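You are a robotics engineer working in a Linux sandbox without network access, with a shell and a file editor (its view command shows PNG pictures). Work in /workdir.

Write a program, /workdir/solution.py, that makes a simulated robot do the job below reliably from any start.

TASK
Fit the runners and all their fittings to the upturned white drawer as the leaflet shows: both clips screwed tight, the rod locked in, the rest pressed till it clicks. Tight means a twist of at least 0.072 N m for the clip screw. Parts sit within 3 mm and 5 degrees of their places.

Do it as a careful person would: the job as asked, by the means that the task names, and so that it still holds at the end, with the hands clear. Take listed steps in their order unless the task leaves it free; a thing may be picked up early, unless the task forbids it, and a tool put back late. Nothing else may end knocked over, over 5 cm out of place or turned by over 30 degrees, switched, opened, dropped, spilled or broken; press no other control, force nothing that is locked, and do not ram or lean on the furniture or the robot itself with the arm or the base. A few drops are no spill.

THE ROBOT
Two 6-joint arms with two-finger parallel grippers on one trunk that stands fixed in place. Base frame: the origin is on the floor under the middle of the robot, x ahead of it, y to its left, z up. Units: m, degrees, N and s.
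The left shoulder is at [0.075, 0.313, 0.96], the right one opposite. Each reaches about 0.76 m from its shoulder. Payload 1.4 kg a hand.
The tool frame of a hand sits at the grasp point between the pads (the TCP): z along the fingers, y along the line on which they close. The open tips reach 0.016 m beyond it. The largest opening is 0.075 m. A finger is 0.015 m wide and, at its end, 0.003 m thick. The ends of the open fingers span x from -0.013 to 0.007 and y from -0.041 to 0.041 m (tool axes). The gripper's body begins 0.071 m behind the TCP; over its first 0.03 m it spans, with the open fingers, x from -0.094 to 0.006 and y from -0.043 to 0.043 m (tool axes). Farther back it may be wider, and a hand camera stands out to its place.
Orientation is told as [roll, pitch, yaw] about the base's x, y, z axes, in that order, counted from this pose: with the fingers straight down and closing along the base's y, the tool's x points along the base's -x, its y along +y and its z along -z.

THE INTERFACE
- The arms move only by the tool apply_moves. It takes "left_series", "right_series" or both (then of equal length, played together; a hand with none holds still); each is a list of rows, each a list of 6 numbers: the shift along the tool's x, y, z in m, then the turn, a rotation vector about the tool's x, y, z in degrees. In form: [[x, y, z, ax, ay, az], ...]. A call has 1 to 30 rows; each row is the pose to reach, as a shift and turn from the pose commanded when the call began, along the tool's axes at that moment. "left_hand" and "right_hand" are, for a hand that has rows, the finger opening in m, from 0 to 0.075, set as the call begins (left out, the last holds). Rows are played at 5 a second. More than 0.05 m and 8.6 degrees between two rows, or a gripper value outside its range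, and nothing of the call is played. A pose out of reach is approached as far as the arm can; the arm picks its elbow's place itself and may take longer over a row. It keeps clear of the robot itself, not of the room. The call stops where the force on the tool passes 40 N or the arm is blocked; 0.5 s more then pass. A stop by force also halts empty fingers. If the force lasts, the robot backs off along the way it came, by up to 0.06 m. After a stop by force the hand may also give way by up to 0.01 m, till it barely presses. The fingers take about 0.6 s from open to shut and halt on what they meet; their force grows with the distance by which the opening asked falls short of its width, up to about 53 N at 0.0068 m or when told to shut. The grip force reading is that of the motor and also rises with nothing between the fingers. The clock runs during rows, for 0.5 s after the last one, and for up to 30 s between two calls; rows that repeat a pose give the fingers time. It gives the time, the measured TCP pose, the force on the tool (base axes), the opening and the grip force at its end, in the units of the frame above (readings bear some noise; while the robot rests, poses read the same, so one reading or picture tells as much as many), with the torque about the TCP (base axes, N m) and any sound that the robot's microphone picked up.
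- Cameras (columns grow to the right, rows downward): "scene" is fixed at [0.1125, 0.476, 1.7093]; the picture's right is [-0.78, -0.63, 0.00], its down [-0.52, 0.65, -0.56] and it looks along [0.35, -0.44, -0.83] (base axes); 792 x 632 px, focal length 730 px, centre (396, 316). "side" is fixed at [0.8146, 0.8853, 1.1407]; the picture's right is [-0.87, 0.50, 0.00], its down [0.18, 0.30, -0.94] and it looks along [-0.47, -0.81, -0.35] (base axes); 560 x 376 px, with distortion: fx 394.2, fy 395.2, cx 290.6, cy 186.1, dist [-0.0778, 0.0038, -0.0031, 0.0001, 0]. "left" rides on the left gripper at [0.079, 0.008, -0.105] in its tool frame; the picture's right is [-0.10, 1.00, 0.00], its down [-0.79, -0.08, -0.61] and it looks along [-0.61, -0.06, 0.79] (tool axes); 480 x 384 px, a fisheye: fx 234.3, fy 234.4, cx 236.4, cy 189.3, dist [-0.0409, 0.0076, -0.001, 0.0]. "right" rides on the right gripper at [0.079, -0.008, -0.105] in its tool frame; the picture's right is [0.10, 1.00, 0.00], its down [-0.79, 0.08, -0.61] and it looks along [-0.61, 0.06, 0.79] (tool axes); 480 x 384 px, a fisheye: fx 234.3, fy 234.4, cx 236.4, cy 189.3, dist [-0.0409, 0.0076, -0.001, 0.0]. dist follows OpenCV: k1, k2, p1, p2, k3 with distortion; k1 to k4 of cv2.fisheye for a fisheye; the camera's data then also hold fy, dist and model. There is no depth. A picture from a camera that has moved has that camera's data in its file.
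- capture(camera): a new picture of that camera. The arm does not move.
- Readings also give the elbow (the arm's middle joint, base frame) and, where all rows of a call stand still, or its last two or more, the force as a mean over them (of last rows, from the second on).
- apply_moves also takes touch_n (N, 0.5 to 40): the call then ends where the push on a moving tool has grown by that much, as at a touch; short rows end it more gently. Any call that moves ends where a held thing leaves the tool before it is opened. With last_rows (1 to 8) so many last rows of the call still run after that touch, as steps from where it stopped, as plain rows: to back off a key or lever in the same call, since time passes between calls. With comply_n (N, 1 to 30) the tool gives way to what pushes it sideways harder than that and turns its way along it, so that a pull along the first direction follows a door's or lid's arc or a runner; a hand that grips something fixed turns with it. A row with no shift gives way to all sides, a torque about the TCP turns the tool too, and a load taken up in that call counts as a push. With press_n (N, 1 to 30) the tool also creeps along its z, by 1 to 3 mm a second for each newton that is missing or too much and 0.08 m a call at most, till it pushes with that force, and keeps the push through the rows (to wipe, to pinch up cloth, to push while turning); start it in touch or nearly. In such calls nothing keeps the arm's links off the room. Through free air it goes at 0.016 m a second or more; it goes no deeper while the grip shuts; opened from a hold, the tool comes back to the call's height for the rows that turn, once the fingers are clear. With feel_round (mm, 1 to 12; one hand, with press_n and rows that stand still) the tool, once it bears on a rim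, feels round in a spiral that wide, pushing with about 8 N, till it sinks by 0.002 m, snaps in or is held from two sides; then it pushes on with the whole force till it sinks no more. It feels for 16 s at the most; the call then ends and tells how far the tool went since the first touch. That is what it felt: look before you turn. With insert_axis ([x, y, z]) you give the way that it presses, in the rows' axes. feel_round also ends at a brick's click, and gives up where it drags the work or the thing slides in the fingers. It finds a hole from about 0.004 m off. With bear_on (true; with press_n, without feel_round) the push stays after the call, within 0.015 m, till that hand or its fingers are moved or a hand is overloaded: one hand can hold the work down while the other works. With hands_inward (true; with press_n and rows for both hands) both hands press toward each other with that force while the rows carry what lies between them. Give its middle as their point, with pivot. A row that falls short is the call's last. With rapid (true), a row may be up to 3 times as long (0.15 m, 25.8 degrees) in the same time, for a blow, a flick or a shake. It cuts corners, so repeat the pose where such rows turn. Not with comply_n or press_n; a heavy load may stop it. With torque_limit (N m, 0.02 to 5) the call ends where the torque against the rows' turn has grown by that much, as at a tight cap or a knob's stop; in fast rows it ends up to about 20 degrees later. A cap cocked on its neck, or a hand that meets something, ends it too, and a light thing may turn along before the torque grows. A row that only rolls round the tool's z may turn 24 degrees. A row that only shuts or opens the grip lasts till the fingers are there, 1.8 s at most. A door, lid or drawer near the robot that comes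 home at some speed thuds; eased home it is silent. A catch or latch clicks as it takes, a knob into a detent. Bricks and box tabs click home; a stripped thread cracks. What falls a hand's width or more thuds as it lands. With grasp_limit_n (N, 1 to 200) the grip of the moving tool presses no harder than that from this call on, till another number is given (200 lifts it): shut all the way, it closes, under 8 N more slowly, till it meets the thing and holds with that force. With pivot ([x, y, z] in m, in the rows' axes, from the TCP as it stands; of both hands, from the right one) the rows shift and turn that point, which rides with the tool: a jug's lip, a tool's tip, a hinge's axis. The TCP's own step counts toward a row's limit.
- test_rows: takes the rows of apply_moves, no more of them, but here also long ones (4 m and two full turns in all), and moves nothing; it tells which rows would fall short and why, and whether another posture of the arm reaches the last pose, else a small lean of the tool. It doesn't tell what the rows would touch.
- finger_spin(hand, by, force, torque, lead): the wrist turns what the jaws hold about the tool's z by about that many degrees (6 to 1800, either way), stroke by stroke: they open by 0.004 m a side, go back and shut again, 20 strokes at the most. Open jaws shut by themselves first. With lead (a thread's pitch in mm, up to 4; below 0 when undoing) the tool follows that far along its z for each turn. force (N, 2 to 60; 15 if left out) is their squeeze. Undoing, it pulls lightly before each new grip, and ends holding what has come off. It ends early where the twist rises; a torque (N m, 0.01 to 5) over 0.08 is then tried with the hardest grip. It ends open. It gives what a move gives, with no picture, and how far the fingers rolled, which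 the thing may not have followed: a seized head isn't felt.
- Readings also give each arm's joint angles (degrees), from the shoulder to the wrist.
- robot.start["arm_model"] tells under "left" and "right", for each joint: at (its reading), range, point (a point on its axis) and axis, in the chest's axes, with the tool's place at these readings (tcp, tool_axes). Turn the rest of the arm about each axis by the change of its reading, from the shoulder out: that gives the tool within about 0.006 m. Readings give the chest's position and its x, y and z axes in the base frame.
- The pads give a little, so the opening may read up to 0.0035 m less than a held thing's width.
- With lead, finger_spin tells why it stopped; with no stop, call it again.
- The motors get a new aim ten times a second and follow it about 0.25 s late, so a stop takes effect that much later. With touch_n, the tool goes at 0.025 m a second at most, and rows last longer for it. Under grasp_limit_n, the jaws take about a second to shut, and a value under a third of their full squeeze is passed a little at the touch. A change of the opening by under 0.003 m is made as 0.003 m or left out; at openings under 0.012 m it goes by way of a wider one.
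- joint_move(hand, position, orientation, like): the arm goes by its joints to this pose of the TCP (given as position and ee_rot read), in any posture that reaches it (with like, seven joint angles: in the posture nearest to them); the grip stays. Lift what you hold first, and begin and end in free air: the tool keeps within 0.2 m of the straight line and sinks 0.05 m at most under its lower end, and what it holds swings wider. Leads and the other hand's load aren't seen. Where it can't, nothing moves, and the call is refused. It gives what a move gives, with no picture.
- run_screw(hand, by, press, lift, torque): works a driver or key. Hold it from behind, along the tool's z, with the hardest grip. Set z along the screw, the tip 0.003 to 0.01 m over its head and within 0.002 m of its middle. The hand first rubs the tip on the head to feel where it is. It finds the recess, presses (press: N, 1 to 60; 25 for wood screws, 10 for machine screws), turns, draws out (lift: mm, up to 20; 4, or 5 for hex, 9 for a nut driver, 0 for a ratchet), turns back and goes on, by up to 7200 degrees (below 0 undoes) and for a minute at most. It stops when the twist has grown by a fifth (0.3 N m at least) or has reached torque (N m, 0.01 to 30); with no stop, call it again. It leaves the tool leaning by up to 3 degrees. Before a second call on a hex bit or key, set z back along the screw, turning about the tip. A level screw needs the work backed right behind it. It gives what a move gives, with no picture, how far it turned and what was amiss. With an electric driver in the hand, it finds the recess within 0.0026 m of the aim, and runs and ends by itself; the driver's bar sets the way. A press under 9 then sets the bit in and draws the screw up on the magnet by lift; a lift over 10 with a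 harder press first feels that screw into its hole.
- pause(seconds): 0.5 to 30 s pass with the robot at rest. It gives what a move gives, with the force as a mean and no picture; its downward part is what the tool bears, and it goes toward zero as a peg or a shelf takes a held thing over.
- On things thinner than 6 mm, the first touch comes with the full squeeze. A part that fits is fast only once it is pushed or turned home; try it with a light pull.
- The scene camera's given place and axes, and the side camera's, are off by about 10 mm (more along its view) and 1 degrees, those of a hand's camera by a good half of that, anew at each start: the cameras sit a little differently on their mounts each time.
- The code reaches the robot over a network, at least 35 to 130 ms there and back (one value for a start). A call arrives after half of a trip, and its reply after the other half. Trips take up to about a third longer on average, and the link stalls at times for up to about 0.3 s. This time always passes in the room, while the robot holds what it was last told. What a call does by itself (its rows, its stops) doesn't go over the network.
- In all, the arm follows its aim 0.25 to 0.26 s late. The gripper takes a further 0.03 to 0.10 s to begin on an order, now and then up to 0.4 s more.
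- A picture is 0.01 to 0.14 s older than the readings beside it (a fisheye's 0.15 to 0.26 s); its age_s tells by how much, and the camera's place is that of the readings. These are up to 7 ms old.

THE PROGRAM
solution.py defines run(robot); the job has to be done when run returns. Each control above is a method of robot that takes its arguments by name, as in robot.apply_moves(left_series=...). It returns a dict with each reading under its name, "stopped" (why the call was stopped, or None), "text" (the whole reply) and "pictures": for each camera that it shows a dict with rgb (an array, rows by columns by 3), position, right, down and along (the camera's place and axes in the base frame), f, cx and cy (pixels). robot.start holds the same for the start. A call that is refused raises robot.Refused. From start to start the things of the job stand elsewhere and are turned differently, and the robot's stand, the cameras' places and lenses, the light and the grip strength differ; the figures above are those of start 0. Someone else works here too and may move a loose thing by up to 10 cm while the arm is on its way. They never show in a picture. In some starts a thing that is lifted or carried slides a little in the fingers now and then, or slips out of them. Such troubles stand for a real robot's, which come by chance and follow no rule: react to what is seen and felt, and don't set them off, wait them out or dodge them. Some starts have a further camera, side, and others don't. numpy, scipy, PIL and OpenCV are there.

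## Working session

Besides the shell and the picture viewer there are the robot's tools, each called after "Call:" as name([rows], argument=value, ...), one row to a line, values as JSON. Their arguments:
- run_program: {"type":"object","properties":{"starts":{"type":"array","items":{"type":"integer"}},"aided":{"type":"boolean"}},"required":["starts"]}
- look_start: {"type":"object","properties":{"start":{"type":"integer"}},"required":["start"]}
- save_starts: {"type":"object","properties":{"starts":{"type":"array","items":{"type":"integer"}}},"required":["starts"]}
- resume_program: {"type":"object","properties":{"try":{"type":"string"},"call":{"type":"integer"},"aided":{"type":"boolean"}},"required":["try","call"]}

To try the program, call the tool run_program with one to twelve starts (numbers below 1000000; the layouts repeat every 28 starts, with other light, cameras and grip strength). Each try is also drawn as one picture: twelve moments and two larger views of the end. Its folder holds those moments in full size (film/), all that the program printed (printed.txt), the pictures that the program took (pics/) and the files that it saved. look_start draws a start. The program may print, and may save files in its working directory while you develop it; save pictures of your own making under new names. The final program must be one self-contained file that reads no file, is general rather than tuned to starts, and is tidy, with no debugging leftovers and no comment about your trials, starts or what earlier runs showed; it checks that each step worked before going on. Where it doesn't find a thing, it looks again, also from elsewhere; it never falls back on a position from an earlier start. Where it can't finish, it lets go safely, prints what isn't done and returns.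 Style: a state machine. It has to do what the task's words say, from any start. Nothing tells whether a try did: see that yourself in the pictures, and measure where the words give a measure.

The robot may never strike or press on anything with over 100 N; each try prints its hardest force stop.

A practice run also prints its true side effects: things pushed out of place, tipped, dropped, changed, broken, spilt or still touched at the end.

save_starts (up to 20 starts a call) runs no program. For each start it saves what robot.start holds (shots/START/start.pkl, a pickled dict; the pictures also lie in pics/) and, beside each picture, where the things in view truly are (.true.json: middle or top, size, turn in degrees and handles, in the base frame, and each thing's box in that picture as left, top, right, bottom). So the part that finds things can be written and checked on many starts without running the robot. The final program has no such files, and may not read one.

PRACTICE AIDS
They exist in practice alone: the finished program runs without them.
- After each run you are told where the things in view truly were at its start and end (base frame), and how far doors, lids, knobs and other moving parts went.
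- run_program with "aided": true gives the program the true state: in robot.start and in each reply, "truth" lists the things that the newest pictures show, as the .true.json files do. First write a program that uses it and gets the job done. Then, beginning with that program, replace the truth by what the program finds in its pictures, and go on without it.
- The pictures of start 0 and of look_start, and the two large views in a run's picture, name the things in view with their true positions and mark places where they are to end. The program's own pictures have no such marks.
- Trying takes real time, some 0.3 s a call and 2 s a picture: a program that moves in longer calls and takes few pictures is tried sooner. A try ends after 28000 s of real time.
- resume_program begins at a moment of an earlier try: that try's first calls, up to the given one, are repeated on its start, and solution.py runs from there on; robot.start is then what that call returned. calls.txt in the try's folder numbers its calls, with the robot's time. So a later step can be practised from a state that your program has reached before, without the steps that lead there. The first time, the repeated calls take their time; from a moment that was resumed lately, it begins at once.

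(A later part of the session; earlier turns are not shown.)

```bash
cd /workdir && sed -n 725,752p runs/038_start618/log.txt | cut -c1-260; echo ------; sed -n 340,450p runs/038_start615/log.txt | sed -e "s/{'stopped': //" -e "s/; the commanded pose.*//" | cut -c1-220
```

```text
 1780   view 159 #786 0.68 [-0.3 -0.1 0.1 -0.0 0.0 0.0]
 1780 held 0.59 0.59 144 [0.1 -0.0 -0.1 0.0 -0.2 -0.1] tilt 90/90 ERR[0.4 -0.8 0.3]
 1783 leave (0 lean0f cz0.0 [-102.0 234.6 28.8] tilt 90)
 1783 go 5 0
 1788   view 160 #789 0.62 [0.7 1.1 -0.2 -0.0 0.1 0.0]
 1788 held 0.63 0.63 143 [0.0 0.1 -0.0 -0.0 -0.6 0.1] tilt 90/89 ERR[0.2 -0.2 0.2]
 1799 laid [-107.5 230.8 29.1] TRUE([-107.7 231.2 29.0] 12 90)
 1799 go 4 0
 1802   view 161 #795 0.68 [0.0 0.6 -0.0 -0.0 -0.0 0.1]
 1802 go 1 0
 1805   view 162 #797 0.65 [0.8 -0.6 -0.7 0.0 -0.0 -0.1]
 1805 sighting ((left bearing 0.72)) 0.06 tilt 90/90 ERR[0.1 -0.6 0.1]
 1805 == left bearing loose 2 #797 [-107.5 230.7 29.1] tilt 90
 1805 take L 1.8/2.8 w28 o37 lean60c cz-0.0 tip [0.0 -1.1 16.7] c [-1.0 -0.0 -0.0] 
 1805 go 5 193.3
 1813   view 163 #799 0.56 [0.6 0.9 -0.1 0.2 -0.1 0.0]
 1813 cover 420 78
 1813 hover 0.79 0.19 [0.8 1.2 -0.2 0.4 0.6 2.6] tilt 90/90 ERR[-0.9 0.2 -0.1]
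 1813 == left bearing lost 3 #799 [-107.5 230.7 29.1] tilt 90
 1813 go 5 217
   #800 t=1815 apply_moves {'stopped': "stopped in row 5 (left hand): the force on the tool passed its limit at 80 N (the readings are from after the stop) (hand on the robot's body); the commanded pose is now the measured one", 'stopped in row 5 (left hand)':
 1815 TROUBLE find Trouble() (find look_at)
 1829 anchor [-3.3 -11.0 8.9 -17.2 0.4 8.9] 3.742
 1829 == left bearing lost 5 #807 [-107.5 230.7 29.1] tilt 90
 1829 go 4 0
 1834   view 164 #809 0.63 [0.4 1.2 -0.1 0.1 -0.0 0.1]
 1834 go 1 0
 1837   view 165 #811 0.7 [0.0 -1.2 -0.2 0.0 -0.1 -0.1]
------
 1027 take R 0.6/8.9 w21 o35 lean20c cz-0.0 tip [6.6 -0.0 7.2] c [0.0 1.0 0.0] 
 1027 go 4 0
 1035   view 69 #455 0.61 [-0.7 -0.0 0.2 -0.0 0.3 -0.1]
 1035 cover 965 923
 1035 hover 0.4 0.96 [-0.3 -0.8 -0.2 -0.0 -0.3 1.6] tilt 90/90 ERR[-1.2 -0.3 -0.2]
 1040 reach 0 [-0.5 0.1 0.1] [-0.5 0.1 0.1] [-0.2 3.7 -0.2 0.2 0.6 0.0]
 1041 shut 0.0205 0.0213 54.8
 1041   view 70 #458 0.61 [-0.1 0.4 0.2 0.1 -0.3 0.0]
 1041 held 0.36 0.36 44 [-0.5 -0.1 0.0 -0.0 0.2 0.0] tilt 90/90 ERR[-0.7 -0.0 -0.0]
 1044 leave (2 lean51c cz-0.0 [-103.4 -341.9 28.8] tilt 59)
 1044 go 5 0
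   #460 t=1048 apply_moves {'right hand out of reach, approached as far as the arm can': "row 16 (row 16: the arm would meet the robot's body; short by 0.015 m and 1.0 degrees)"}
   #461 t=1049 apply_moves {'right hand out of reach, approached as far as the arm can': "row 1 (row 1: the arm would meet the robot's body; short by 0.028 m and 1.0 degrees)"}
   #462 t=1050 apply_moves {'right hand out of reach, approached as far as the arm can': "row 1 (row 1: the arm would meet the robot's body; short by 0.042 m and 1.0 degrees)"}
 1050 TROUBLE lay Trouble() (lay hover)
 1063 anchor [2.1 -2.4 0.3 -0.2 2.5 1.3] 0.3719
 1063 leave (2 lean51c cz-0.0 [-103.4 -341.9 28.8] tilt 59)
 1063 go 1 0
 1064   view 71 #470 0.65 [0.9 -0.2 0.4 -0.0 0.0 0.0]
 1064 held 0.14 0.14 62 [-0.1 0.0 -0.1 0.0 0.0 0.0] tilt 60/60 ERR[-1.1 -0.8 -0.1]
 1076 laid [-102.1 -341.1 27.3] TRUE([-106.0 -343.0 26.0] 15 38)
 1076 go 5 0
   #475 t=1078 apply_moves "stopped in row 3 (right hand): the force on the tool passed its limit at 60 N (the readings are from after the stop) (hand on the robot's body)
 1078 TROUBLE lay Trouble() (lay inspect look_at)
   #478 t=1082 apply_moves "stopped in row 7 (right hand): the force on the tool passed its limit at 46 N (the readings are from after the stop) (hand on the robot's body)
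   #479 t=1083 apply_moves "stopped in row 3 (right hand): the force on the tool passed its limit at 54 N (the readings are from after the stop) (hand on the robot's body)
 1083 TROUBLE recover Trouble() (recover rise)
   #482 t=1087 apply_moves "stopped in row 8 (right hand): the force on the tool passed its limit at 45 N (the readings are from after the stop) (hand on the robot's body)
   #483 t=1088 apply_moves "stopped in row 3 (right hand): the force on the tool passed its limit at 52 N (the readings are from after the stop) (hand on the robot's body)
 1088 TROUBLE recover Trouble() (recover rise)
   #486 t=1093 apply_moves "stopped in row 7 (right hand): the force on the tool passed its limit at 50 N (the readings are from after the stop) (hand on the robot's body)
   #487 t=1094 apply_moves "stopped in row 2 (right hand): the force on the tool passed its limit at 61 N (the readings are from after the stop) (hand on the robot's body)
 1094 TROUBLE recover Trouble() (recover rise)
   #490 t=1098 apply_moves "stopped in row 7 (right hand): the force on the tool passed its limit at 59 N (the readings are from after the stop) (hand on the robot's body)
   #491 t=1099 apply_moves {'right hand out of reach, approached as far as the arm can': "row 1 (row 1: the arm would meet the robot's body; short by 0.029 m and 1.0 degrees)"}
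   #492 t=1100 apply_moves {'right hand out of reach, approached as far as the arm can': "row 1 (row 1: the arm would meet the robot's body; short by 0.029 m and 1.0 degrees)"}
   #493 t=1100 apply_moves {'right hand out of reach, approached as far as the arm can': "row 1 (row 1: the arm would meet the robot's body; short by 0.032 m and 2.0 degrees)"}
   #494 t=1101 apply_moves {'right hand out of reach, approached as far as the arm can': "row 1 (row 1: the arm would meet the robot's body; short by 0.031 m and 2.0 degrees)"}
   #495 t=1102 apply_moves {'right hand out of reach, approached as far as the arm can': "row 1 (row 1: the arm would meet the robot's body; short by 0.028 m and 1.0 degrees)"}
   #496 t=1103 apply_moves {'right hand out of reach, approached as far as the arm can': "row 1 (row 1: the arm would meet the robot's body; short by 0.028 m and 1.0 degrees)"}
   #497 t=1104 apply_moves {'right hand out of reach, approached as far as the arm can': "row 1 (row 1: the arm would meet the robot's body; short by 0.027 m and 1.0 degrees)"}
 1104 TROUBLE recover Trouble() (recover rise)
   #500 t=1108 apply_moves "stopped in row 7 (right hand): the force on the tool passed its limit at 47 N (the readings are from after the stop) (hand on the robot's body)
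   #501 t=1109 apply_moves {'right hand out of reach, approached as far as the arm can': "row 1 (row 1: the arm would meet the robot's body; short by 0.029 m and 2.0 degrees)"}
   #502 t=1110 apply_moves {'right hand out of reach, approached as far as the arm can': "row 1 (row 1: the arm would meet the robot's body; short by 0.03 m and 2.0 degrees)"}
   #503 t=1111 apply_moves {'right hand out of reach, approached as far as the arm can': "row 1 (row 1: the arm would meet the robot's body; short by 0.031 m and 2.0 degrees)"}
   #504 t=1111 apply_moves {'right hand out of reach, approached as far as the arm can': "row 1 (row 1: the arm would meet the robot's body; short by 0.03 m and 2.0 degrees)"}
   #505 t=1112 apply_moves {'right hand out of reach, approached as far as the arm can': "row 1 (row 1: the arm would meet the robot's body; short by 0.028 m and 1.0 degrees)"}
   #506 t=1113 apply_moves {'right hand out of reach, approached as far as the arm can': "row 1 (row 1: the arm would meet the robot's body; short by 0.028 m and 1.0 degrees)"}
   #507 t=1114 apply_moves {'right hand out of reach, approached as far as the arm can': "row 1 (row 1: the arm would meet the robot's body; short by 0.026 m and 1.0 degrees)"}
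 1114 TROUBLE recover Trouble() (recover rise)
   #510 t=1118 apply_moves "stopped in row 7 (right hand): the force on the tool passed its limit at 50 N (the readings are from after the stop) (hand on the robot's body)
   #511 t=1119 apply_moves {'right hand out of reach, approached as far as the arm can': "row 1 (row 1: the arm would meet the robot's body; short by 0.032 m and 2.0 degrees)"}
   #512 t=1120 apply_moves {'right hand out of reach, approached as far as the arm can': "row 1 (row 1: the arm would meet the robot's body; short by 0.033 m and 2.0 degrees)"}
 1120 TROUBLE recover Trouble() (recover rise)
   #515 t=1124 apply_moves "stopped in row 6 (right hand): the force on the tool passed its limit at 48 N (the readings are from after the stop) (hand on the robot's body)
   #516 t=1125 apply_moves {'right hand out of reach, approached as far as the arm can': "row 1 (row 1: the arm would meet the robot's body; short by 0.023 m and 1.0 degrees)"}
   #517 t=1126 apply_moves {'right hand out of reach, approached as far as the arm can': "row 1 (row 1: the arm would meet the robot's body; short by 0.023 m and 1.0 degrees)"}
   #518 t=1127 apply_moves {'right hand out of reach, approached as far as the arm can': "row 1 (row 1: the arm would meet the robot's body; short by 0.026 m and 2.0 degrees)"}
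   #519 t=1128 apply_moves {'right hand out of reach, approached as far as the arm can': "row 1 (row 1: the arm would meet the robot's body; short by 0.025 m and 2.0 degrees)"}
   #520 t=1128 apply_moves {'right hand out of reach, approached as far as the arm can': "row 1 (row 1: the arm would meet the robot's body; short by 0.022 m and 1.0 degrees)"}
   #521 t=1129 apply_moves {'right hand out of reach, approached as far as the arm can': "row 1 (row 1: the arm would meet the robot's body; short by 0.022 m and 1.0 degrees)"}
   #522 t=1130 apply_moves {'right hand out of reach, approached as far as the arm can': "row 1 (row 1: the arm would meet the robot's body; short by 0.022 m and 0.0 degrees)"}
 1130 TROUBLE recover Trouble() (recover rise)
 1142 anchor [-0.6 14.7 -6.2 1.7 -2.4 -10.1] 1.714
 1142 == right wheel loose 10 #529 [-102.1 -341.1 27.3] tilt 59
 1142 take R 1.1/1.7 w22 o36 lean29f cz0.0 tip [2.8 -0.0 5.9] c [0.0 1.0 0.0] 
 1142 go 4 0
   #530 t=1143 apply_moves "stopped in row 2 (right hand): the force on the tool passed its limit at 50 N (the readings are from after the stop) (hand on the robot's body)
 1143 TROUBLE grasp Trouble() (grasp hover)
   #533 t=1148 apply_moves "stopped in row 7 (right hand): the force on the tool passed its limit at 48 N (the readings are from after the stop) (hand on the robot's body)
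   #534 t=1148 apply_moves {'right hand out of reach, approached as far as the arm can': "row 1 (row 1: the arm would meet the robot's body; short by 0.03 m and 2.0 degrees)"}
   #535 t=1149 apply_moves {'right hand out of reach, approached as far as the arm can': "row 1 (row 1: the arm would meet the robot's body; short by 0.03 m and 2.0 degrees)"}
   #536 t=1150 apply_moves {'right hand out of reach, approached as far as the arm can': "row 1 (row 1: the arm would meet the robot's body; short by 0.031 m and 1.0 degrees)"}
   #537 t=1151 apply_moves {'right hand out of reach, approached as far as the arm can': "row 1 (row 1: the arm would meet the robot's body; short by 0.031 m and 1.0 degrees)"}
   #538 t=1152 apply_moves {'right hand out of reach, approached as far as the arm can': "row 1 (row 1: the arm would meet the robot's body; short by 0.029 m and 1.0 degrees)"}
   #539 t=1153 apply_moves {'right hand out of reach, approached as far as the arm can': "row 1 (row 1: the arm would meet the robot's body; short by 0.029 m and 1.0 degrees)"}
   #540 t=1154 apply_moves {'right hand out of reach, approached as far as the arm can': "row 1 (row 1: the arm would meet the robot's body; short by 0.029 m and 1.0 degrees)"}
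 1154 TROUBLE recover Trouble() (recover rise)
 1166 anchor [0.3 16.0 -4.3 -3.5 -1.1 -4.4] 2.268
 1166 == right wheel loose 13 #547 [-102.1 -341.1 27.3] tilt 59
 1166 take R 2.9/3.5 w22 o36 lean35f cz0.4 tip [-0.5 -0.0 5.9] c [0.0 1.0 0.0] 
 1166 go 4 0
   #548 t=1168 apply_moves "stopped in row 2 (right hand): the force on the tool passed its limit at 50 N (the readings are from after the stop) (hand on the robot's body)
 1168 TROUBLE grasp Trouble() (grasp hover)
 1180 anchor [2.3 14.1 -6.0 -2.7 2.4 0.6] 2.119
 1180 == right wheel loose 15 #555 [-102.1 -341.1 27.3] tilt 59
 1180 take R 3.0/3.7 w22 o36 lean35f cz-0.4 tip [-0.5 -0.0 5.9] c [0.0 1.0 0.0] 
 1180 go 4 0
   #556 t=1182 apply_moves "stopped in row 2 (right hand): the force on the tool passed its limit at 56 N (the readings are from after the stop) (hand on the robot's body)
 1182 TROUBLE grasp Trouble() (grasp hover)
   #559 t=1186 apply_moves "stopped in row 8 (right hand): the force on the tool passed its limit at 58 N (the readings are from after the stop) (hand on the robot's body)
   #560 t=1188 apply_moves "stopped in row 2 (right hand): the force on the tool passed its limit at 51 N (the readings are from after the stop) (hand on the robot's body)
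 1188 TROUBLE recover Trouble() (recover rise)
   #563 t=1192 apply_moves "stopped in row 7 (right hand): the force on the tool passed its limit at 47 N (the readings are from after the stop) (hand on the robot's body)
   #564 t=1194 apply_moves "stopped in row 2 (right hand): the force on the tool passed its limit at 51 N (the readings are from after the stop) (hand on the robot's body)
 1194 TROUBLE recover Trouble() (recover rise)
   #568 t=1200 apply_moves "stopped in row 5 (right hand): the force on the tool passed its limit at 52 N (the readings are from after the stop) (hand on the robot's body)
 1200 TROUBLE recover Trouble() (recover rise)
 1213 anchor [-0.9 8.4 -14.5 10.5 -0.8 -6.7] 5.731
 1213 == right wheel loose 20 #575 [-102.1 -341.1 27.3] tilt 59
 1213 take R 2.7/4.8 w22 o31 lean26c cz0.4 tip [3.9 0.0 7.7] c [0.0 1.0 0.0] 
 1213 go 2 0
 1217   view 72 #577 0.68 [-0.1 -1.2 -0.1 -0.1 -0.1 -0.1]
 1217 cover 666 614
 1217 hover 0.24 0.92 [-1.8 0.4 0.2 0.1 -0.3 1.4] tilt 59/38 ERR[2.1 2.3 1.6]
 1236 reach 6 [-5.9 4.2 -1.6] [-2.3 1.4 -1.8] [-0.2 3.7 -0.2 0.2 0.6 0.0]
 1248 anchor [2.0 0.0 15.0 -9.1 -2.9 1.5] 7.691
 1257 anchor [0.1 0.5 -0.9 0.8 -0.5 -0.6] 0.07635
 1257 == right wheel lost 21 #595 [-103.9 -340.7 27.6] tilt 59
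 1257 go 4 0
```

```bash
cd /workdir && cat src/e_arm.py src/g_space.py
```

```text
# ---------------------------------------------------------------- one arm

PLAY = np.radians([0.35, 1.2, 0.9, 0.7, 0.55, 0.6])
SHAKE = vec(1, -1, 1, -1, 1, 1)
SHOULDER, WRIST_JOINTS = np.eye(6)[1], vec(0, 0, 0, 1, 1, 1)
SWINGS = (1.9, -1.45, 0.9)
REST_Y = 0.44
USUAL_BIAS = np.radians([0.03, 0.1, 0.2, 0, 0, 0.08])
FLOOR = LOW + vec(0.02, 0.02, 0.33, 0.02, 0.02, 0.02)
TRUNK = Shape([box('hand', -50, 166, -440, 440, 790, 857)], 100)


def play_at(q):
    """How far each joint's command leads it before friction lets it move; the shoulder's play grows with its load."""
    return PLAY * (1 + SHOULDER * max(2.4 * levers(q[None])[0, 1] - 0.75, -0.1))


def spaced(poses, pace):
    """These poses, with more between those that are too far apart for one row."""
    rows = poses[:1]
    for before, T in zip(poses, poses[1:]):
        shift, swing = gap(before, T)
        n = int(max(shift / 0.048, swing / 8.3) / pace) + 1
        rows += [blend(before, T, (i + 1) / n) for i in range(n)]
    return rows


class Calibration:
    """Learns the true tool pose, in the board frame, for the joint angles that are read.

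    The state holds the base's pose, joint offsets, the tool's offset, backlash, sag and a local remainder.
    """

    SPREAD = np.r_[[0.025, 0.025, 0.012], np.radians([1, 1, 2]), np.radians([0.6, 1.0, 1.0, 3.5, 2.0, 1.5]), [0.003, 0.003, 0.005],
                   np.radians([1.0] * 3), np.radians([0.08] * 6), np.radians([0, 1.5, 1.5, 4.0, 2.0, 0])]
    USUAL = np.r_[np.zeros(14), 0.005, np.zeros(3), np.radians([0.22, 0.08, 0.03, 0.08, 0.13, 0.08, 0, 2.0, -1.0, 5.0, 2.5, 0])]
    LOCAL = np.r_[[0.0006] * 3, np.radians([0.12] * 3)]

    def __init__(self, hand, board):
        self.hand, self.start, self.pivot = hand, inv(board), vec(0, 0.2 * SIGN[hand], 0.1)
        self.x = np.r_[self.USUAL, np.zeros(6)]
        self.P = np.diag(np.r_[self.SPREAD, self.LOCAL] ** 2)
        self.last, self.base = None, self.start

    def _kept(self, q):
        return 0.0 if self.last is None else math.exp(-norm(q - self.last) / 0.5)

    def _bent(self, q, lag=0.0):
        return q + self.x[6:12] + self.x[18:24] * np.tanh(lag / PLAY) + self.x[24:30] * levers(q)

    def _features(self, q, lag):
        T, none = self.true(q, lag), np.zeros((3, 3))
        J, R = np.kron(np.eye(2), self.base[:3, :3]) @ jacobian(self.hand, self._bent(q[None], lag)[0]), T[:3, :3]
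        lever = np.cross(np.eye(3), T[:3, 3] - self.pivot).T
        return np.hstack([np.r_[np.eye(3), none], np.r_[lever, np.eye(3)], J, np.r_[R, none], np.r_[none, R],
                          J * np.tanh(lag / PLAY), J * levers(q[None])])

    def excess(self, q, lag, goal):
        """How far the joints truly stand from where they would at the readings goal."""
        return (self._bent(q[None], lag) - self._bent(goal[None]))[0]

    def doubt(self, q):
        F = self._features(q, 0.0)
        return F @ self.P[:-6, :-6] @ F.T + np.diag(self.LOCAL ** 2)

    def true_many(self, q, lag=0.0):
        R, p = forward_many(self.hand, self._bent(q, lag))
        return self.base[:3, :3] @ R @ exp3(self.x[15:18]), apply(self.base, p + R @ self.x[12:15])

    def true(self, q, lag=0.0):
        (R,), (p,) = self.true_many(q[None], lag)
        return nudge(self._kept(q) * self.x[-6:], p) @ pose(R, p)

    def joints_many(self, R, p, opening=WIDEST):
        """Joint angles, and their room, at which the tool truly has these many poses."""
        back = inv(self.base)
        R = back[:3, :3] @ R @ exp3(-self.x[15:18])
        q = bent = solve_many(self.hand, R, apply(back, p) - R @ self.x[12:15])
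        for _ in range(3):
            q = q + bent - self._bent(q)
        return q, np.where(bent[:, 2] > FORE_BEND + 0.05, room_of(self.hand, q, opening), -10)

    def joints(self, T):
        q = self.joints_many(T[None, :3, :3], T[None, :3, 3])[0][0]
        T = nudge(-self._kept(q) * self.x[-6:], T[:3, 3]) @ T
        return self.joints_many(T[None, :3, :3], T[None, :3, 3])[0][0]

    def learn(self, q, lag, T, before, after):
        """Takes in a tool pose T that was fitted under the covariance before and came out with the covariance after."""
        kept, expected = self._kept(q), self.true(q, lag)
        fade = np.r_[np.ones(len(self.x) - 6), [kept] * 6]
        self.x, self.P, self.last = self.x * fade, self.P * np.outer(fade, fade), q
        self.P[-6:, -6:] += np.diag(self.LOCAL ** 2 * (1.03 - kept ** 2))
        H, miss = np.c_[self._features(q, lag), np.eye(6)], offset_of(T @ inv(expected), expected[:3, 3])
        if miss @ np.linalg.solve(before, miss) > 20:
            self.P[:2, :2] += 0.5 * np.outer(miss[:2], miss[:2])
            self.P[-6:, -6:] += 0.25 * np.outer(miss, miss)
        news = np.linalg.inv(after) - np.linalg.inv(before)
        gain = self.P @ H.T @ np.linalg.inv(np.eye(6) + news @ H @ self.P @ H.T)
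        self.x, self.P = self.x + gain @ np.linalg.solve(after, miss), self.P - gain @ news @ H @ self.P
        self.base = nudge(self.x[:6], self.pivot) @ self.start

    def follow(self, M, doubt):
        """Takes in that the board has slid by M, give or take the doubt."""
        self.start = self.base = inv(M) @ self.base
        self.x[:6], self.last = 0, None
        self.P[(0, 1, 5), (0, 1, 5)] += (doubt * vec(1, 1, 2)) ** 2


class Arm:
    """Moves one hand. Its joints are soft springs with friction, so fine moves shake them loose."""

    def __init__(self, robot, hand):
        self.robot, self.hand, self.side = robot, hand, SIGN[hand]
        self.gripper, self.calibration = Gripper(hand), Calibration(hand, pose())
        self.mount = self.gripper.camera
        self.opening, self.heard, self.bias, self.adrift = WIDEST, [], USUAL_BIAS, False
        self.burden, self.burden_at, self.way_back, self.shunned = 0.0, np.zeros(3), [], []
        self.rest_at(REST_Y * self.side)
        self.take(robot.start)
        self.command = self.read

    def rest_at(self, y):
        self.rest = solve(self.hand, pose(turn(EY, -25) @ DOWN, (0.32, y, 1.04)))

    def take(self, reply):
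        self.reply, self.read = reply, read_pose(self.hand, reply)
        self.q = solve(self.hand, self.read)
        self.listen(reply)
        self.width, self.squeeze = reply[self.hand + '_grip_width'], reply[self.hand + '_grasp_force']
        self.force = np.array(reply.get(self.hand + '_mean force', reply[self.hand + '_ft_force']))

    def listen(self, reply):
        self.heard += re.findall('snap|click|pop|crack|thud', str(reply.get('heard', '')))

    def lag(self):
        return np.clip(self.q - solve(self.hand, self.command), -2 * PLAY, 2 * PLAY)

    def pose(self):
        return self.calibration.true(self.q, self.lag())

    def joints_for(self, T):
        return self.calibration.joints(T)

    def allowed(self, q, opening):
        """These joint angles, kept within their ranges and out of the zone round the trunk."""
        q = np.clip(q, FLOOR, HIGH - 0.02)
        room = trunk_room(self.hand, q + np.vstack([0 * PLAY, 0.1 * np.diag(PLAY)]), np.full(7, opening))
        slope = (room[1:] - room[0]) / 0.1
        return q + PLAY * slope * np.clip(-room[0], 0, 0.008) / (slope @ slope + 1e-6)

    def play(self, path, opening=None, **options):
        """Commands these joint angles in turn, one a row; tells whether it got to the end.
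        It goes on past a few rows that fall somewhat short, as they do next to the trunk."""
        poses = [forward(self.hand, self.allowed(q, opening or self.width)) for q in path]
        if opening is not None:
            self.opening = options[self.hand + '_hand'] = float(np.clip(opening, 0, WIDEST))
        shorts = 0
        while poses:
            rows = spaced([self.command] + poses, 3 if options.get('rapid') else 1)
            rows, poses = rows[:31], rows[31:]
            self.take(self.robot.apply_moves(**{self.hand + '_series': rows_of(rows[0], rows[1:])}, **options))
            self.command = rows[-1]
            if self.reply['stopped']:
                self.command, self.adrift = self.read, True
                return False
            remarks = ' '.join(str(value) for name, value in self.reply.items() if 'out of reach' in name)
            short = re.search(r'row (\d+).*?short by (\d+\.?\d*)', remarks)
            if short:
                row, lack = int(short[1]), float(short[2])
                self.command = blend(rows[row], rows[row - 1], min(lack / (gap(rows[row], rows[row - 1])[0] + 1e-9), 1))
                poses, shorts = rows[row + 1:] + poses, shorts + 1
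                self.adrift |= shorts > 3
                if shorts > 8 or lack > (0.032 if poses else 0.005):
                    self.way_back = [solve(self.hand, T) for T in rows[row - 1::-1][:2]]
                    return False
        return True

    def back_off(self):
        """Comes to rest after a stop; from a row that fell short, it goes back along the way it came."""
        path, self.way_back = self.way_back, []
        self.play(path + (path[-1:] or [solve(self.hand, self.command)]) * 3)

    def hold(self, rows=1, opening=None, **options):
        return self.play([solve(self.hand, self.command)] * rows, opening, **options)

    def flex(self, q, force, point):
        """How far the joints give under a force at a point of the tool."""
        lever = forward(self.hand, q)[:3, :3] @ point
        return jacobian(self.hand, q).T @ np.r_[force, np.cross(lever, force)] / SPRING

    def aim(self, q):
        """The command under which the arm, with what it carries, rests at these joint angles."""
        return q - self.bias - self.flex(q, -self.burden * EZ, self.burden_at)

    def led(self, path):
        """Rows along these joint angles in which each joint's command leads it by its friction's play."""
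        return [self.aim(q) + play_at(q) * np.clip((q - before) / 0.003, -1, 1) for before, q in zip([self.q] + path, path)]

    def glide(self, goals, opening=None):
        """Goes through these joint angles, straight in joint space."""
        path, q = [], self.q
        for goal in goals:
            middle = [forward(self.hand, q + (goal - q) * s) for s in (0, 0.5, 1)]
            shift, swing = np.add(gap(*middle[:2]), gap(*middle[1:]))
            n = int(max(shift / 0.04, swing / 7.5, np.abs(goal - q).max() / 0.2)) + 1
            path += [q + (goal - q) * (i + 1) / n for i in range(n)]
            q = goal
        path = self.led(path)
        done = self.play(path + path[-1:] * 2, opening)
        self.adrift |= np.abs((self.q - q) / play_at(q)).max() > 4.5
        return done

    @staticmethod
    def shaken(centres, sizes, joints=1):
        """Rows that swing the joints about these centres, by so many times their friction's play."""
        return [q + joints * SHAKE * np.sign(size) * (play + (abs(size) - 1) * PLAY ** 2 / play)
                for q, size, play in zip(centres, sizes, map(play_at, centres)) for _ in (0, 1)]

    def through(self, poses, force=0.0):
        """Rows that lead through these true poses, swinging so that friction doesn't bend the way; the fingertips bear down by force."""
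        path = [self.pushing(T, -force * EZ, apply(T, TIP * EZ)) for T in poses]
        return self.shaken(path, 1.25 * (-1.0) ** np.arange(len(poses), 0, -1))

    def settle(self, T, by=(), opening=None, first=(), **options):
        """Comes to rest at the true pose T in free air, by way of some poses."""
        q = self.aim(self.joints_for(T))
        return self.play(list(first) + self.through(by) + self.shaken([q] * 3, SWINGS) + [q], opening, **options)

    def anchor(self, T):
        """Finds what the arm is commanded after a stop, from where it comes to rest when it is sent to T in free air.
        A large correction that doesn't help is taken back, as something then holds the arm."""
        goal, changes, last = self.joints_for(T), np.zeros(6), np.inf
        for _ in range(4):
            rests = []
            for way in (-1, 1, -1, 1):
                if not self.play(self.shaken([self.aim(goal)] * 3, way * vec(*SWINGS)) + [self.aim(goal)]):
                    return False
                rests.append(self.q)
            miss = np.mean(rests, 0) - goal
            miss *= miss ** 2 / (miss ** 2 + (0.2 * play_at(goal)) ** 2)
            size = gap(forward(self.hand, goal + miss), forward(self.hand, goal))[0]
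            note('anchor', np.degrees(np.mean(rests, 0) - goal) * 10, size * 1e3)
            held_up = size > max(0.7 * last, 0.007)
            self.command = forward(self.hand, solve(self.hand, self.command) + (-changes if held_up else miss))
            changes, last, self.adrift = changes + miss, size, size > 0.007
            if held_up or not self.adrift:
                break
        return not self.adrift

    def adapt(self, T, gain):
        """Learns from where the arm has come to rest, sent to T, what its command is off by."""
        miss = np.clip(self.q - self.joints_for(T), -0.5 * PLAY, 0.5 * PLAY)
        self.bias = self.bias + gain * (miss + 0.5 * (USUAL_BIAS - self.bias))

    def trimming(self, goal, point, free):
        """What the free joints must add to the goal to bring the tool's point there while the others stay where they stuck,
        and by how much the point misses if the shoulder alone moves."""
        J, excess = jacobian(self.hand, goal), self.calibration.excess(self.q, self.lag(), goal)
        J[:3] += np.cross(J[3:].T, forward(self.hand, goal)[:3, :3] @ point).T
        J *= vec(1, 1, 0.3 + 0.7 * free[1], 0.02, 0.02, 0.05)[:, None]
        miss = J @ excess
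        return np.linalg.lstsq(J * free, -J @ (excess * (1 - free)), rcond=1e-6)[0], norm(miss - J[:, 1] * miss[2] / J[2, 1])

    def trim(self, T):
        """Brings the fingertips to where they are at the pose T by the wrist alone."""
        goal = self.joints_for(T)
        q = np.where(WRIST_JOINTS, self.aim(goal) + self.trimming(goal, TIP * EZ, WRIST_JOINTS)[0], solve(self.hand, self.command))
        return self.play(self.shaken([q] * 3, SWINGS, WRIST_JOINTS) + [q])

    def land(self, T, point, force, by=()):
        """Shakes the hand to rest just over the pose T, lowers it by the shoulder alone and bears on lightly at the point."""
        goal, point = self.joints_for(T), apply(inv(T), point)
        lower = SHOULDER / -jacobian(self.hand, goal)[2, 1]
        over, down = self.aim(goal) - 0.0035 * lower, 0.0045 * lower + SHOULDER * play_at(goal)
        if not self.play(self.through(by) + self.shaken([over] * 3, SWINGS) + [over]):
            return False
        change, miss = self.trimming(goal, point, WRIST_JOINTS + SHOULDER)
        rows, down = [], down + change * SHOULDER
        if miss > 0.0006:
            over = over + change * WRIST_JOINTS
            rows = self.shaken([over] * 3, SWINGS, WRIST_JOINTS)
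        load, wrist = self.flex(goal, -force * EZ, point), WRIST_JOINTS * SHAKE * PLAY
        bearing = [over + down + share * load + swing * wrist for share, swing in ((0.6, 1), (1, 1), (1, -1), (1, -1), (1, 0))]
        return self.play(rows + [over + 0.6 * down, over + down] + bearing)

    def miss(self, T):
        return apply(self.pose(), TIP * EZ) - apply(T, TIP * EZ)

    def pushing(self, T, force, point):
        """The command that makes the tool, held at T, push with this force through this point."""
        q = self.joints_for(T)
        return self.aim(q) + self.flex(q, force, apply(inv(T), point))

    def give(self, T, way, point):
        """How far the command runs ahead of the tool for each newton of a firm push."""
        idle, firm = (forward(self.hand, self.pushing(T, force * way, point))[:3, 3] for force in (0, 20))
        return self.calibration.base[:3, :3] @ (firm - idle) / 20

    def view(self):
        reply = self.robot.capture(camera=self.hand)
        self.listen(reply)
        view = View(reply['pictures'][self.hand])
        view.T = self.pose() @ self.mount
        view.own, view.others = self.gripper.bodies(self.width, inv(self.mount)), [Body(TRUNK, self.calibration.base)]
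        return view

    def find_mount(self, picture):
        """Takes the camera's true place on the gripper from the outlines of the fingers; tells how well they fit."""
        view, bodies = View(picture), self.gripper.bodies(self.width)
        view.T = self.gripper.camera
        eye, prior = view.T[:3, 3], stiffness((0.004, 0.004, 0.009), 0.45, view.T[:3, :3])
        fit = max((Fit([view], bodies, [], eye, prior, start, (6, 4, 2.5, 1.5, 1.5)) for start in best_moves(view, bodies, eye, prior)),
                  key=lambda fit: fit.score)
        self.mount = inv(fit.M) @ view.T
        return fit.score


# ---------------------------------------------------------------- free space

MARGINS = (0.5, 1.5, 2.5, 4, 6, 9, 13, 18)
HEADROOM = (0.3, 0.7, 1.0, 1.2, 4, 8, 12, 17)
BALLS, BALL_MARGINS, BALL_LEVELS = (21, 35, 47), (0, 3, 6), (0, 2, 3, len(MARGINS))
CORNER, CELLS = vec(-0.48, -0.68), (940, 1360)
TRAVEL = 5


def hand_points():
    """Points on a hand's skin in mm, with the finger that carries each and how much extra room it wants."""
    rows = []
    profile = np.array(FINGER)[::-1]
    for z in (TIP / MM, 8, 5, 2, -1, -4, -8, -13, -18, -24, -30, -37, -45, -53, -62, -71):
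        near, far, a, b, c, d = (np.interp(z, profile[:, 0], profile[:, k]) for k in range(1, 7))
        zone = int(z < -6) + int(z < -32)
        for s in np.linspace(0, 1, 2 + int((near - far) / (7, 10, 20)[zone])):
            skin = [c + s * (d - c)] + [a + s * (b - a)] * (s in (0, 1))
            rows += [[near + s * (far - near), side * y, z, side, zone] for y in skin for side in (1, -1)]
    rows += [[x, y, z, 0, 2] for x in (-94, -69, -44, -19, 6) for y in (-43, 0, 43) for z in (-71, -86, -101) if y or x in (-94, 6)]
    rows += [[-88, 0, -115, 0, 2], [10, 0, -114, 0, 3], [35, 0, -114, 0, 3], [58, 0, -114, 0, 3]]
    return np.array(sorted(rows, key=lambda row: row[4]), np.float32)


SKIN = hand_points()
TIP_SKIN = int((SKIN[:, 4] == 0).sum())


def skin_at(R, p, opening, rows=SKIN):
    points = (rows[:, :3] * MM) @ R.transpose(0, 2, 1).astype(np.float32) + p[:, None].astype(np.float32)
    return points + rows[:, 3:4] * (R[:, :, 1] * (np.asarray(opening) / 2).reshape(-1, 1)).astype(np.float32)[:, None]


def paint_heights(heights, bodies):
    for body in bodies:
        for s in body.shape.solids:
            if s.flat:
                continue
            V = apply(body.T, s.V)
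            low = np.clip(np.floor((V[:, :2].min(0) - CORNER) / MM), 0, CELLS).astype(int)
            high = np.clip(np.ceil((V[:, :2].max(0) - CORNER) / MM), 0, CELLS).astype(int)
            x, y = (CORNER[k] + (np.arange(low[k], high[k]) + 0.5) * MM for k in (0, 1))
            top, bottom = np.full((len(x), len(y)), 1.0), np.full((len(x), len(y)), -1.0)
            for n, d in zip(s.N @ body.T[:3, :3].T, s.D):
                level = -(d - n @ body.T[:3, 3] + n[0] * x[:, None] + n[1] * y) / (n[2] if abs(n[2]) > 1e-5 else 1e-5)
                top, bottom = (np.minimum(top, level), bottom) if n[2] > -1e-5 else (top, np.maximum(bottom, level))
            window = heights[low[0]:high[0], low[1]:high[1]]
            np.maximum(window, np.where(top >= bottom, top * 1e4, -1000).astype(np.int16), out=window)
    return heights


def ground_heights(table, feet):
    """The table at this pose, with the leaflets behind the board and the room's sides, in tenths of a mm."""
    u, v = np.meshgrid(*[CORNER[k] / MM + np.arange(CELLS[k], dtype=np.float32) + 0.5 for k in (0, 1)], indexing='ij')
    x, y = (a * u + b * v + c / MM for a, b, _, c in inv(table)[:2])
    heights = np.where(x > -196, 0.0, -100.0)
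    behind = x - foot_at(feet, y * MM) / MM + 4
    heights = np.where(behind > 0, np.minimum(1.74 * behind, 270), heights)
    heights[(y > 640) & (x > -196)] = 100
    heights[y < -585] = 600
    return (heights * 10).astype(np.int16)


def disk(radius):
    s = np.arange(-int(radius + 0.5), int(radius + 0.5) + 1)
    return (np.hypot(s[:, None], s) <= radius + 0.5).astype(np.uint8)


class Space:
    """Height maps of what stands on the table, grown by several margins."""

    def __init__(self, scene, without=None):
        self.table = scene.table.T
        self.heights = grown = paint_heights(scene.ground.copy(), scene.landmarks(without) + scene.surroundings(without)[1:])
        self.fine = np.empty((len(MARGINS), *CELLS), np.int16)
        reached = 0
        for k, (margin, headroom) in enumerate(zip(MARGINS, HEADROOM)):
            grown, reached = cv2.dilate(grown, disk(int(margin + 0.5) - reached)), int(margin + 0.5)
            self.fine[k] = grown + int(10 * headroom)
        small = cv2.dilate(self.heights, np.ones((4, 4), np.uint8), anchor=(0, 0))[::4, ::4]
        self.coarse = np.array([np.max([cv2.dilate(small, disk(s * r / 4)) + int(10 * r * math.sqrt(1 - max(s - 0.2, 0) ** 2))
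                                        for s in (0.3, 0.55, 0.8, 1.0)], 0) for r in BALLS])

    @staticmethod
    def cells(points, size=1):
        i, j = (np.clip(((points[..., k] - CORNER[k]) * (1000 / size)).astype(np.int32), 0, CELLS[k] // size - 1) for k in (0, 1))
        return i * (CELLS[1] // size) + j

    def height(self, points, level=None):
        return (self.heights if level is None else self.fine[level]).ravel()[self.cells(np.asarray(points))] * 1e-4

    def levels(self, points, zones, most):
        """For each set of points, how many of the margins it keeps: 0 means that it strikes something."""
        cells, z = self.cells(points) + zones * self.heights.size, points[..., 2] * 1e4
        kept, alive = np.zeros(len(points), int), np.arange(len(points))
        for level in range(most):
            at = np.minimum(cells[alive] + level * self.heights.size, cells[alive] % self.heights.size + self.fine[1:].size)
            alive = alive[(z[alive] > self.fine.ravel()[at]).all(1)]
            kept[alive] += 1
        return kept

    def clearance(self, hand, R, p, q, opening, most=4, spare=0.0):
        """The number of margins that the hand keeps at each of these poses."""
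        opening = np.broadcast_to(opening, len(p))
        centres, sizes = balls_at(hand, R, p, q), np.array([0, 1, 1, 2, 2, 2])
        over = centres[..., 2] - self.coarse.ravel()[self.cells(centres, 4) + sizes * self.coarse[0].size] * 1e-4
        kept = np.minimum(np.take(BALL_LEVELS, np.searchsorted(BALL_MARGINS, (over.min(1) - spare) / MM)), most)
        for rows in (SKIN[:TIP_SKIN], SKIN[TIP_SKIN:]):
            alive = np.flatnonzero(kept)
            for i in np.array_split(alive, 1 + len(alive) // 2000):
                kept[i] = np.minimum(kept[i], self.levels(skin_at(R[i], p[i], opening[i], rows), rows[:, 4].astype(np.int32), most))
        return kept

    def sight(self, eyes, point):
        """Whether the point can be seen from each of these places."""
        s = np.r_[np.arange(0.004, 0.04, 0.004), np.arange(0.04, 0.2, 0.01)]
        ways = (eyes - point) / np.linalg.norm(eyes - point, axis=1, keepdims=True)
        line = point + ways[:, None] * s[:, None]
        return (line[..., 2] > self.height(line)).all(1)


def stack(poses):
    poses = np.asarray(poses)
    return poses[:, :3, :3], poses[:, :3, 3]


def route(arm, space, goal, load=None):
    """Joint angles to pass on the way to the joint angles goal, clear of everything; load is points in the tool frame."""
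    hand, start, opening = arm.hand, arm.q, max(arm.opening, arm.width)

    def raised(q, height, back):
        T = forward(hand, q)
        inward = unit((shoulder(hand) - T[:3, 3]) * vec(1, 1, 0))
        return np.clip(solve(hand, shifted(T, height * EZ + back * inward)), FLOOR + 0.06, HIGH - 0.06)

    def kept(stops):
        path = np.vstack([np.linspace(a, b, 2 + int(np.abs(b - a).max() / 0.03)) for a, b in zip(stops, stops[1:])])
        R, p = arm.calibration.true_many(path)
        levels = space.clearance(hand, R, p, path, opening, TRAVEL + 1, 0.001)
        if load is not None:
            levels = np.minimum(levels, space.levels(load @ R.transpose(0, 2, 1) + p[:, None], 0, TRAVEL + 1))
        ends = [np.linalg.norm(p - p[k], axis=1) + 0.15 * np.abs(path - path[k]).max(1) for k in (0, -1)]
        wanted = np.minimum(np.minimum(levels[0] + ends[0] // 0.02, levels[-1] + ends[1] // 0.02), TRAVEL + 1)
        room = room_of(hand, path, opening)
        cramped = 3 * np.maximum(min(room[0], room[-1], 2.0) - 0.5 - room, 0).sum()
        overboard = 0 if load is None else np.maximum(min(p[0, 0], p[-1, 0], -0.15) - 0.012 - p[:, 0], 0).sum() / 0.05
        floor = np.minimum(np.minimum(p[0, 2] + 0.3 * ends[0], p[-1, 2] + 0.3 * ends[1]) - 0.008, 0.065)
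        skimming = np.maximum(floor - p[:, 2], 0).sum() / 0.03
        return float(np.sum(np.maximum(wanted - levels, 0) ** 2 * (1 + 3 * (levels < 2))) + cramped + overboard + skimming)

    plans = [[start, goal]]
    low = [forward(hand, q)[2, 3] - TABLE_HEIGHT for q in (start, goal)]
    for top in (0.06, 0.1, 0.14, 0.18, 0.22, 0.27):
        for back in (0.0, 0.05, -0.06, -0.12):
            lifts = [[raised(q, h, back * (h > 0.03)) for h in sorted({min(top - z, 0.03), top - z}) if h > 0]
                     for q, z in zip((start, goal), low)]
            plans.append([start] + lifts[0] + lifts[1][::-1] + [goal])
    for top in (0.2, 0.27):
        lifts = [raised(q, max(top - z, 0), 0) for q, z in zip((start, goal), low)]
        plans.append([start, lifts[0], arm.rest, lifts[1], goal])
    backed = [[solve(hand, forward(hand, q) @ pose(None, -0.07 * EZ))] if room_of(hand, raised(q, 0.04, 0)[None], opening)[0] < 1 else []
              for q in (start, goal)]
    if any(backed):
        plans += [[start] + backed[0] + plan[1 + 2 * len(backed[0]):-1 - 2 * len(backed[1])] + backed[1] + [goal] for plan in plans]
    faults = []
    for plan in plans:
        faults.append(kept(plan))
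        if faults[-1] == 0:
            break
    return plans[int(np.argmin(faults))][1:], min(faults)


def attitudes(leans, step):
    """Tool orientations: every lean in every direction, with every roll."""
    turns = [turn(EZ, a) @ turn(EY, -lean) @ turn(EZ, roll - a) @ DOWN for lean in leans
             for a in np.arange(0, 360, 360 / max(1, round(360 * math.sin(math.radians(lean)) / step)))
             for roll in np.arange(-180, 180, step)]
    return np.array(turns)


VIEW_ATTITUDES = attitudes((0, 15, 30, 45, 60), 20)
VIEW_RAYS = np.array([[0, -0.15, 1], [0, -0.5, 1], [0.45, -0.25, 1], [-0.45, -0.25, 1], [0, 0.1, 1]])


def viewpoint(arm, space, point, distance, others=(), steep=1.0):
    """Joint angles from which the hand's camera sees the point well, and from another side than the others did."""
    rays = VIEW_RAYS / np.linalg.norm(VIEW_RAYS, axis=1, keepdims=True)
    spots = np.vstack([apply(arm.mount, rays * distance * s) for s in (1, 1.25, 1.6, 2.1)])
    R = np.repeat(VIEW_ATTITUDES, len(spots), 0)
    p = point - (VIEW_ATTITUDES @ spots.T).transpose(0, 2, 1).reshape(-1, 3)
    q, room = arm.calibration.joints_many(R, p)
    eyes = p + R @ arm.mount[:3, 3]
    far = np.linalg.norm(eyes - point, axis=1)
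    ways = (eyes - point) / far[:, None]
    cost = 3 * np.log(far / distance) + steep * 3 * (1 - ways[:, 2]) + 0.5 * np.abs(q - arm.q).max(1) \
        + np.tile([0, 0.2, 0.3, 0.3, 0.3], len(p) // len(rays))
    for eye in others:
        cost += 4 * np.exp(-(np.degrees(np.arccos(np.clip(ways @ unit(eye - point), -1, 1))) / 32) ** 2)
    for shunned in arm.shunned:
        cost += 8 * np.exp(-((q - shunned) ** 2).sum(1) / 0.3)
    tips = p[:, 2] + TIP * R[:, 2, 2] - 0.04 * np.abs(R[:, 2, 1])
    order = np.flatnonzero((room > 4) & (tips > max(point[2] + 0.022, 0.036)))
    order = order[np.argsort(cost[order])][:1500]
    if not len(order):
        return None
    free = space.clearance(arm.hand, R[order], p[order], q[order], WIDEST, TRAVEL + 3, 0.006) > TRAVEL + 2
    hidden = sum(~space.sight(eyes[order], point + d * EZ) for d in (0.0, 0.006, 0.014))
    eye, spot = (apply(inv(arm.calibration.base), P) for P in (eyes[order], point))
    passing = eye + (spot - eye) * np.clip((eye[:, 2:] - 0.857) / np.maximum(eye[:, 2:] - spot[2], MM), 0, 1)
    hidden = hidden + np.clip((0.195 - passing[:, 0]) / 0.005, 0, 6) * (np.abs(passing[:, 1]) < 0.47)
    total = cost[order] + hidden + 100 * ~free
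    return q[order[total.argmin()]] if total.min() < 50 else None
```

```bash
cd /workdir && cat src/a_base.py | sed -n 75,222p
```

```text
def from_rpy(rpy):
    return Rotation.from_euler('xyz', rpy, degrees=True).as_matrix() @ DOWN


# ---------------------------------------------------------------- arm kinematics

UPPER, FORE, LINK, FORE_BEND = 0.264, 0.25226, 0.074, math.radians(13.76)
WRIST = vec(-0.044, 0, -0.1663)
LOW = np.radians([-140, -88, 2, -88, -88, -118])
HIGH = np.radians([140, 118, 175, 88, 88, 118])
SPRING = vec(80, 80, 80, 10, 10, 10)
LEAST_BEND, WIDEST = 13, 0.075
HAND_CORNERS = np.array([[x, side * y, z, side * moves, margin] for side in (1, -1) for x, y, z, moves, margin in (
    (5, 2, 5, 1, 15), (7, 14, -34, 1, 18), (8, 24, -62, 1, 7), (-45, 18, -42, 1, 18), (-88, 24, -68, 1, 14),
    (0, 37, -83, 0, 5), (-84, 37, -83, 0, 35))])
SIGN = {'left': 1, 'right': -1}


def rot_x(a):
    c, s = math.cos(a), math.sin(a)
    return np.array([[1, 0, 0], [0, c, -s], [0, s, c]])


def rot_y(a):
    c, s = math.cos(a), math.sin(a)
    return np.array([[c, 0, s], [0, 1, 0], [-s, 0, c]])


def rot_z(a):
    c, s = math.cos(a), math.sin(a)
    return np.array([[c, -s, 0], [s, c, 0], [0, 0, 1]])


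def shoulder(hand):
    return vec(0.06, 0.3 * SIGN[hand], 0.96)


def chain(hand, q):
    """The tool's pose, and a point on each joint's axis with that axis."""
    Z = rot_z(q[0])
    along = lambda a: Z @ vec(math.sin(a), 0, math.cos(a))
    p1 = shoulder(hand) + 0.02 * Z[:, 0]
    p2 = p1 + UPPER * along(q[1])
    p3 = p2 + FORE * along(q[1] + q[2] - FORE_BEND)
    p4 = p3 + LINK * along(q[1] + q[2] + q[3])
    R4 = Z @ rot_y(q[1] + q[2] + q[3])
    R = R4 @ rot_x(q[4]) @ rot_z(q[5])
    points = np.array([shoulder(hand), p1, p2, p3, p4, p4])
    axes = np.array([EZ, Z[:, 1], Z[:, 1], Z[:, 1], R4[:, 0], R[:, 2]])
    return pose(R, p4 - R @ WRIST), points, axes


def forward(hand, q):
    return chain(hand, q)[0]


def forward_many(hand, q):
    a = np.cumsum(q[:, 1:4], 1) - [0, FORE_BEND, 0]
    out, up = 0.02 + np.sin(a) @ [UPPER, FORE, LINK], np.cos(a) @ [UPPER, FORE, LINK]
    R = (Rotation.from_euler('ZYX', np.c_[q[:, 0], a[:, 2], q[:, 4]]) * Rotation.from_rotvec(q[:, 5:] * EZ)).as_matrix()
    return R, shoulder(hand) + np.c_[out * np.cos(q[:, 0]), out * np.sin(q[:, 0]), up] - R @ WRIST


def levers(q):
    """How far the hand's weight hangs out from each joint."""
    a = np.cumsum(q[:, 1:4], 1) - [0, FORE_BEND, 0]
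    c, s = np.cos(q[:, 4]), np.sin(q[:, 4])
    x, y = 0.014 * np.cos(q[:, 5]), 0.014 * np.sin(q[:, 5])
    out = np.sin(a) * [UPPER, FORE, LINK]
    out[:, 2] += np.cos(a[:, 2]) * x + np.sin(a[:, 2]) * (y * s + 0.0663 * c)
    return np.c_[0 * x, np.cumsum(out[:, ::-1], 1)[:, ::-1], (0.0663 * s - y * c) * np.cos(a[:, 2]), 0 * x]


def balls_at(hand, R, p, q):
    """Centres of the balls that cover the camera, the hand's motor (two) and the wrist (three)."""
    on_hand = np.array([[87, 8.5 * SIGN[hand], -115], [-44, 0, -110], [-44, 0, -140]]) * MM @ R.transpose(0, 2, 1) + p[:, None]
    wrist = p + R @ WRIST
    across = np.cos(q[:, 5:]) * R[:, :, 0] - np.sin(q[:, 5:]) * R[:, :, 1]
    knuckle = wrist - LINK * (np.sin(q[:, 4:5]) * np.cross(R[:, :, 2], across) + np.cos(q[:, 4:5]) * R[:, :, 2])
    return np.concatenate([on_hand, np.stack([wrist, wrist - 0.06 * across, knuckle], 1)], 1)


def trunk_room(hand, q, opening):
    """How far the arm stays outside the zone that the robot keeps free round its own trunk."""
    R, p = forward_many(hand, q)
    spread = HAND_CORNERS[:, 3:4] * (R[:, :, 1] * opening[:, None] / 2)[:, None]
    P = np.concatenate([balls_at(hand, R, p, q), HAND_CORNERS[:, :3] * MM @ R.transpose(0, 2, 1) + p[:, None] + spread], 1)
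    bar = np.stack([P[..., 0] - 0.157, np.abs(P[..., 1]) - 0.43, np.abs(P[..., 2] - 0.824) - 0.031], -1)
    bar = np.linalg.norm(np.maximum(bar, 0), axis=-1) + np.minimum(bar.max(-1), 0)
    column = np.hypot(np.hypot(P[..., 0] - 0.06, np.abs(P[..., 1]) - 0.3), np.maximum(0.85 - P[..., 2], 0)) - 0.055
    return (np.minimum(bar, column) - np.r_[19, 36, 30, 41, 50, 56, HAND_CORNERS[:, 4]] * MM).min(1)


def room_of(hand, q, opening=WIDEST):
    """Degrees to the nearest joint limit, to the stretched elbow or, roughly, to the trunk."""
    room = np.minimum(np.degrees(np.minimum(q - LOW, HIGH - q).min(1)), (np.degrees(q[:, 2] - FORE_BEND) - LEAST_BEND) / 2)
    ahead = np.sin(np.cumsum(q[:, 1:4], 1) - [0, FORE_BEND, 0]) @ [UPPER, FORE, LINK] * np.cos(q[:, 0])
    near = np.flatnonzero((room > -3) & (ahead < 0.3))
    if len(near):
        room[near] = np.minimum(room[near], trunk_room(hand, q[near], np.broadcast_to(opening, len(q))[near]) / (2.5 * MM))
    return room


def loaded(hand, q, points, force):
    """The commands under which the tool, held at these joint angles, pushes with a force at these points of its own."""
    def along(q):
        R, p = forward_many(hand, q)
        return (p + (R @ points[..., None])[..., 0]) @ force

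    return q + np.array([along(q + 1e-4 * e) - along(q - 1e-4 * e) for e in np.eye(6)]).T / 2e-4 / SPRING


def jacobian(hand, q):
    T, points, axes = chain(hand, q)
    return np.vstack([np.cross(axes, T[:3, 3] - points).T, axes.T])


def solve_many(hand, R, p):
    """Elbow-up joint angles for many tool poses; one that is out of reach gets a stretched elbow."""
    w = p + R @ WRIST - shoulder(hand)
    q0 = np.arctan2(w[:, 1], w[:, 0])
    c, s = np.cos(q0)[:, None], np.sin(q0)[:, None]
    radial, side = c * R[:, 0] + s * R[:, 1], c * R[:, 1] - s * R[:, 0]
    q4 = -np.arcsin(np.clip(side[:, 2], -1, 1))
    q5 = np.arctan2(side[:, 0], side[:, 1])
    total = np.arctan2(radial[:, 2], R[:, 2, 2]) % (2 * math.pi)
    r = np.hypot(w[:, 0], w[:, 1]) - 0.02 - LINK * np.sin(total)
    z = w[:, 2] - LINK * np.cos(total)
    bend = np.arccos(np.clip((r * r + z * z - UPPER ** 2 - FORE ** 2) / (2 * UPPER * FORE), -1, 1))
    q1 = np.arctan2(r, z) - np.arctan2(FORE * np.sin(bend), UPPER + FORE * np.cos(bend))
    return np.stack([q0, q1, bend + FORE_BEND, total - q1 - bend - FORE_BEND, q4, q5], 1)


def solve(hand, T):
    return solve_many(hand, T[None, :3, :3], T[None, :3, 3])[0]


def read_pose(hand, reply):
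    return pose(from_rpy(reply[hand + '_ee_rot']), reply[hand + '_position'])


def rows_of(start, poses):
    back = inv(start)
    steps = [back @ T for T in poses]
    return [[float(v) for v in np.r_[S[:3, 3], np.degrees(log3(S[:3, :3]))]] for S in steps]
```

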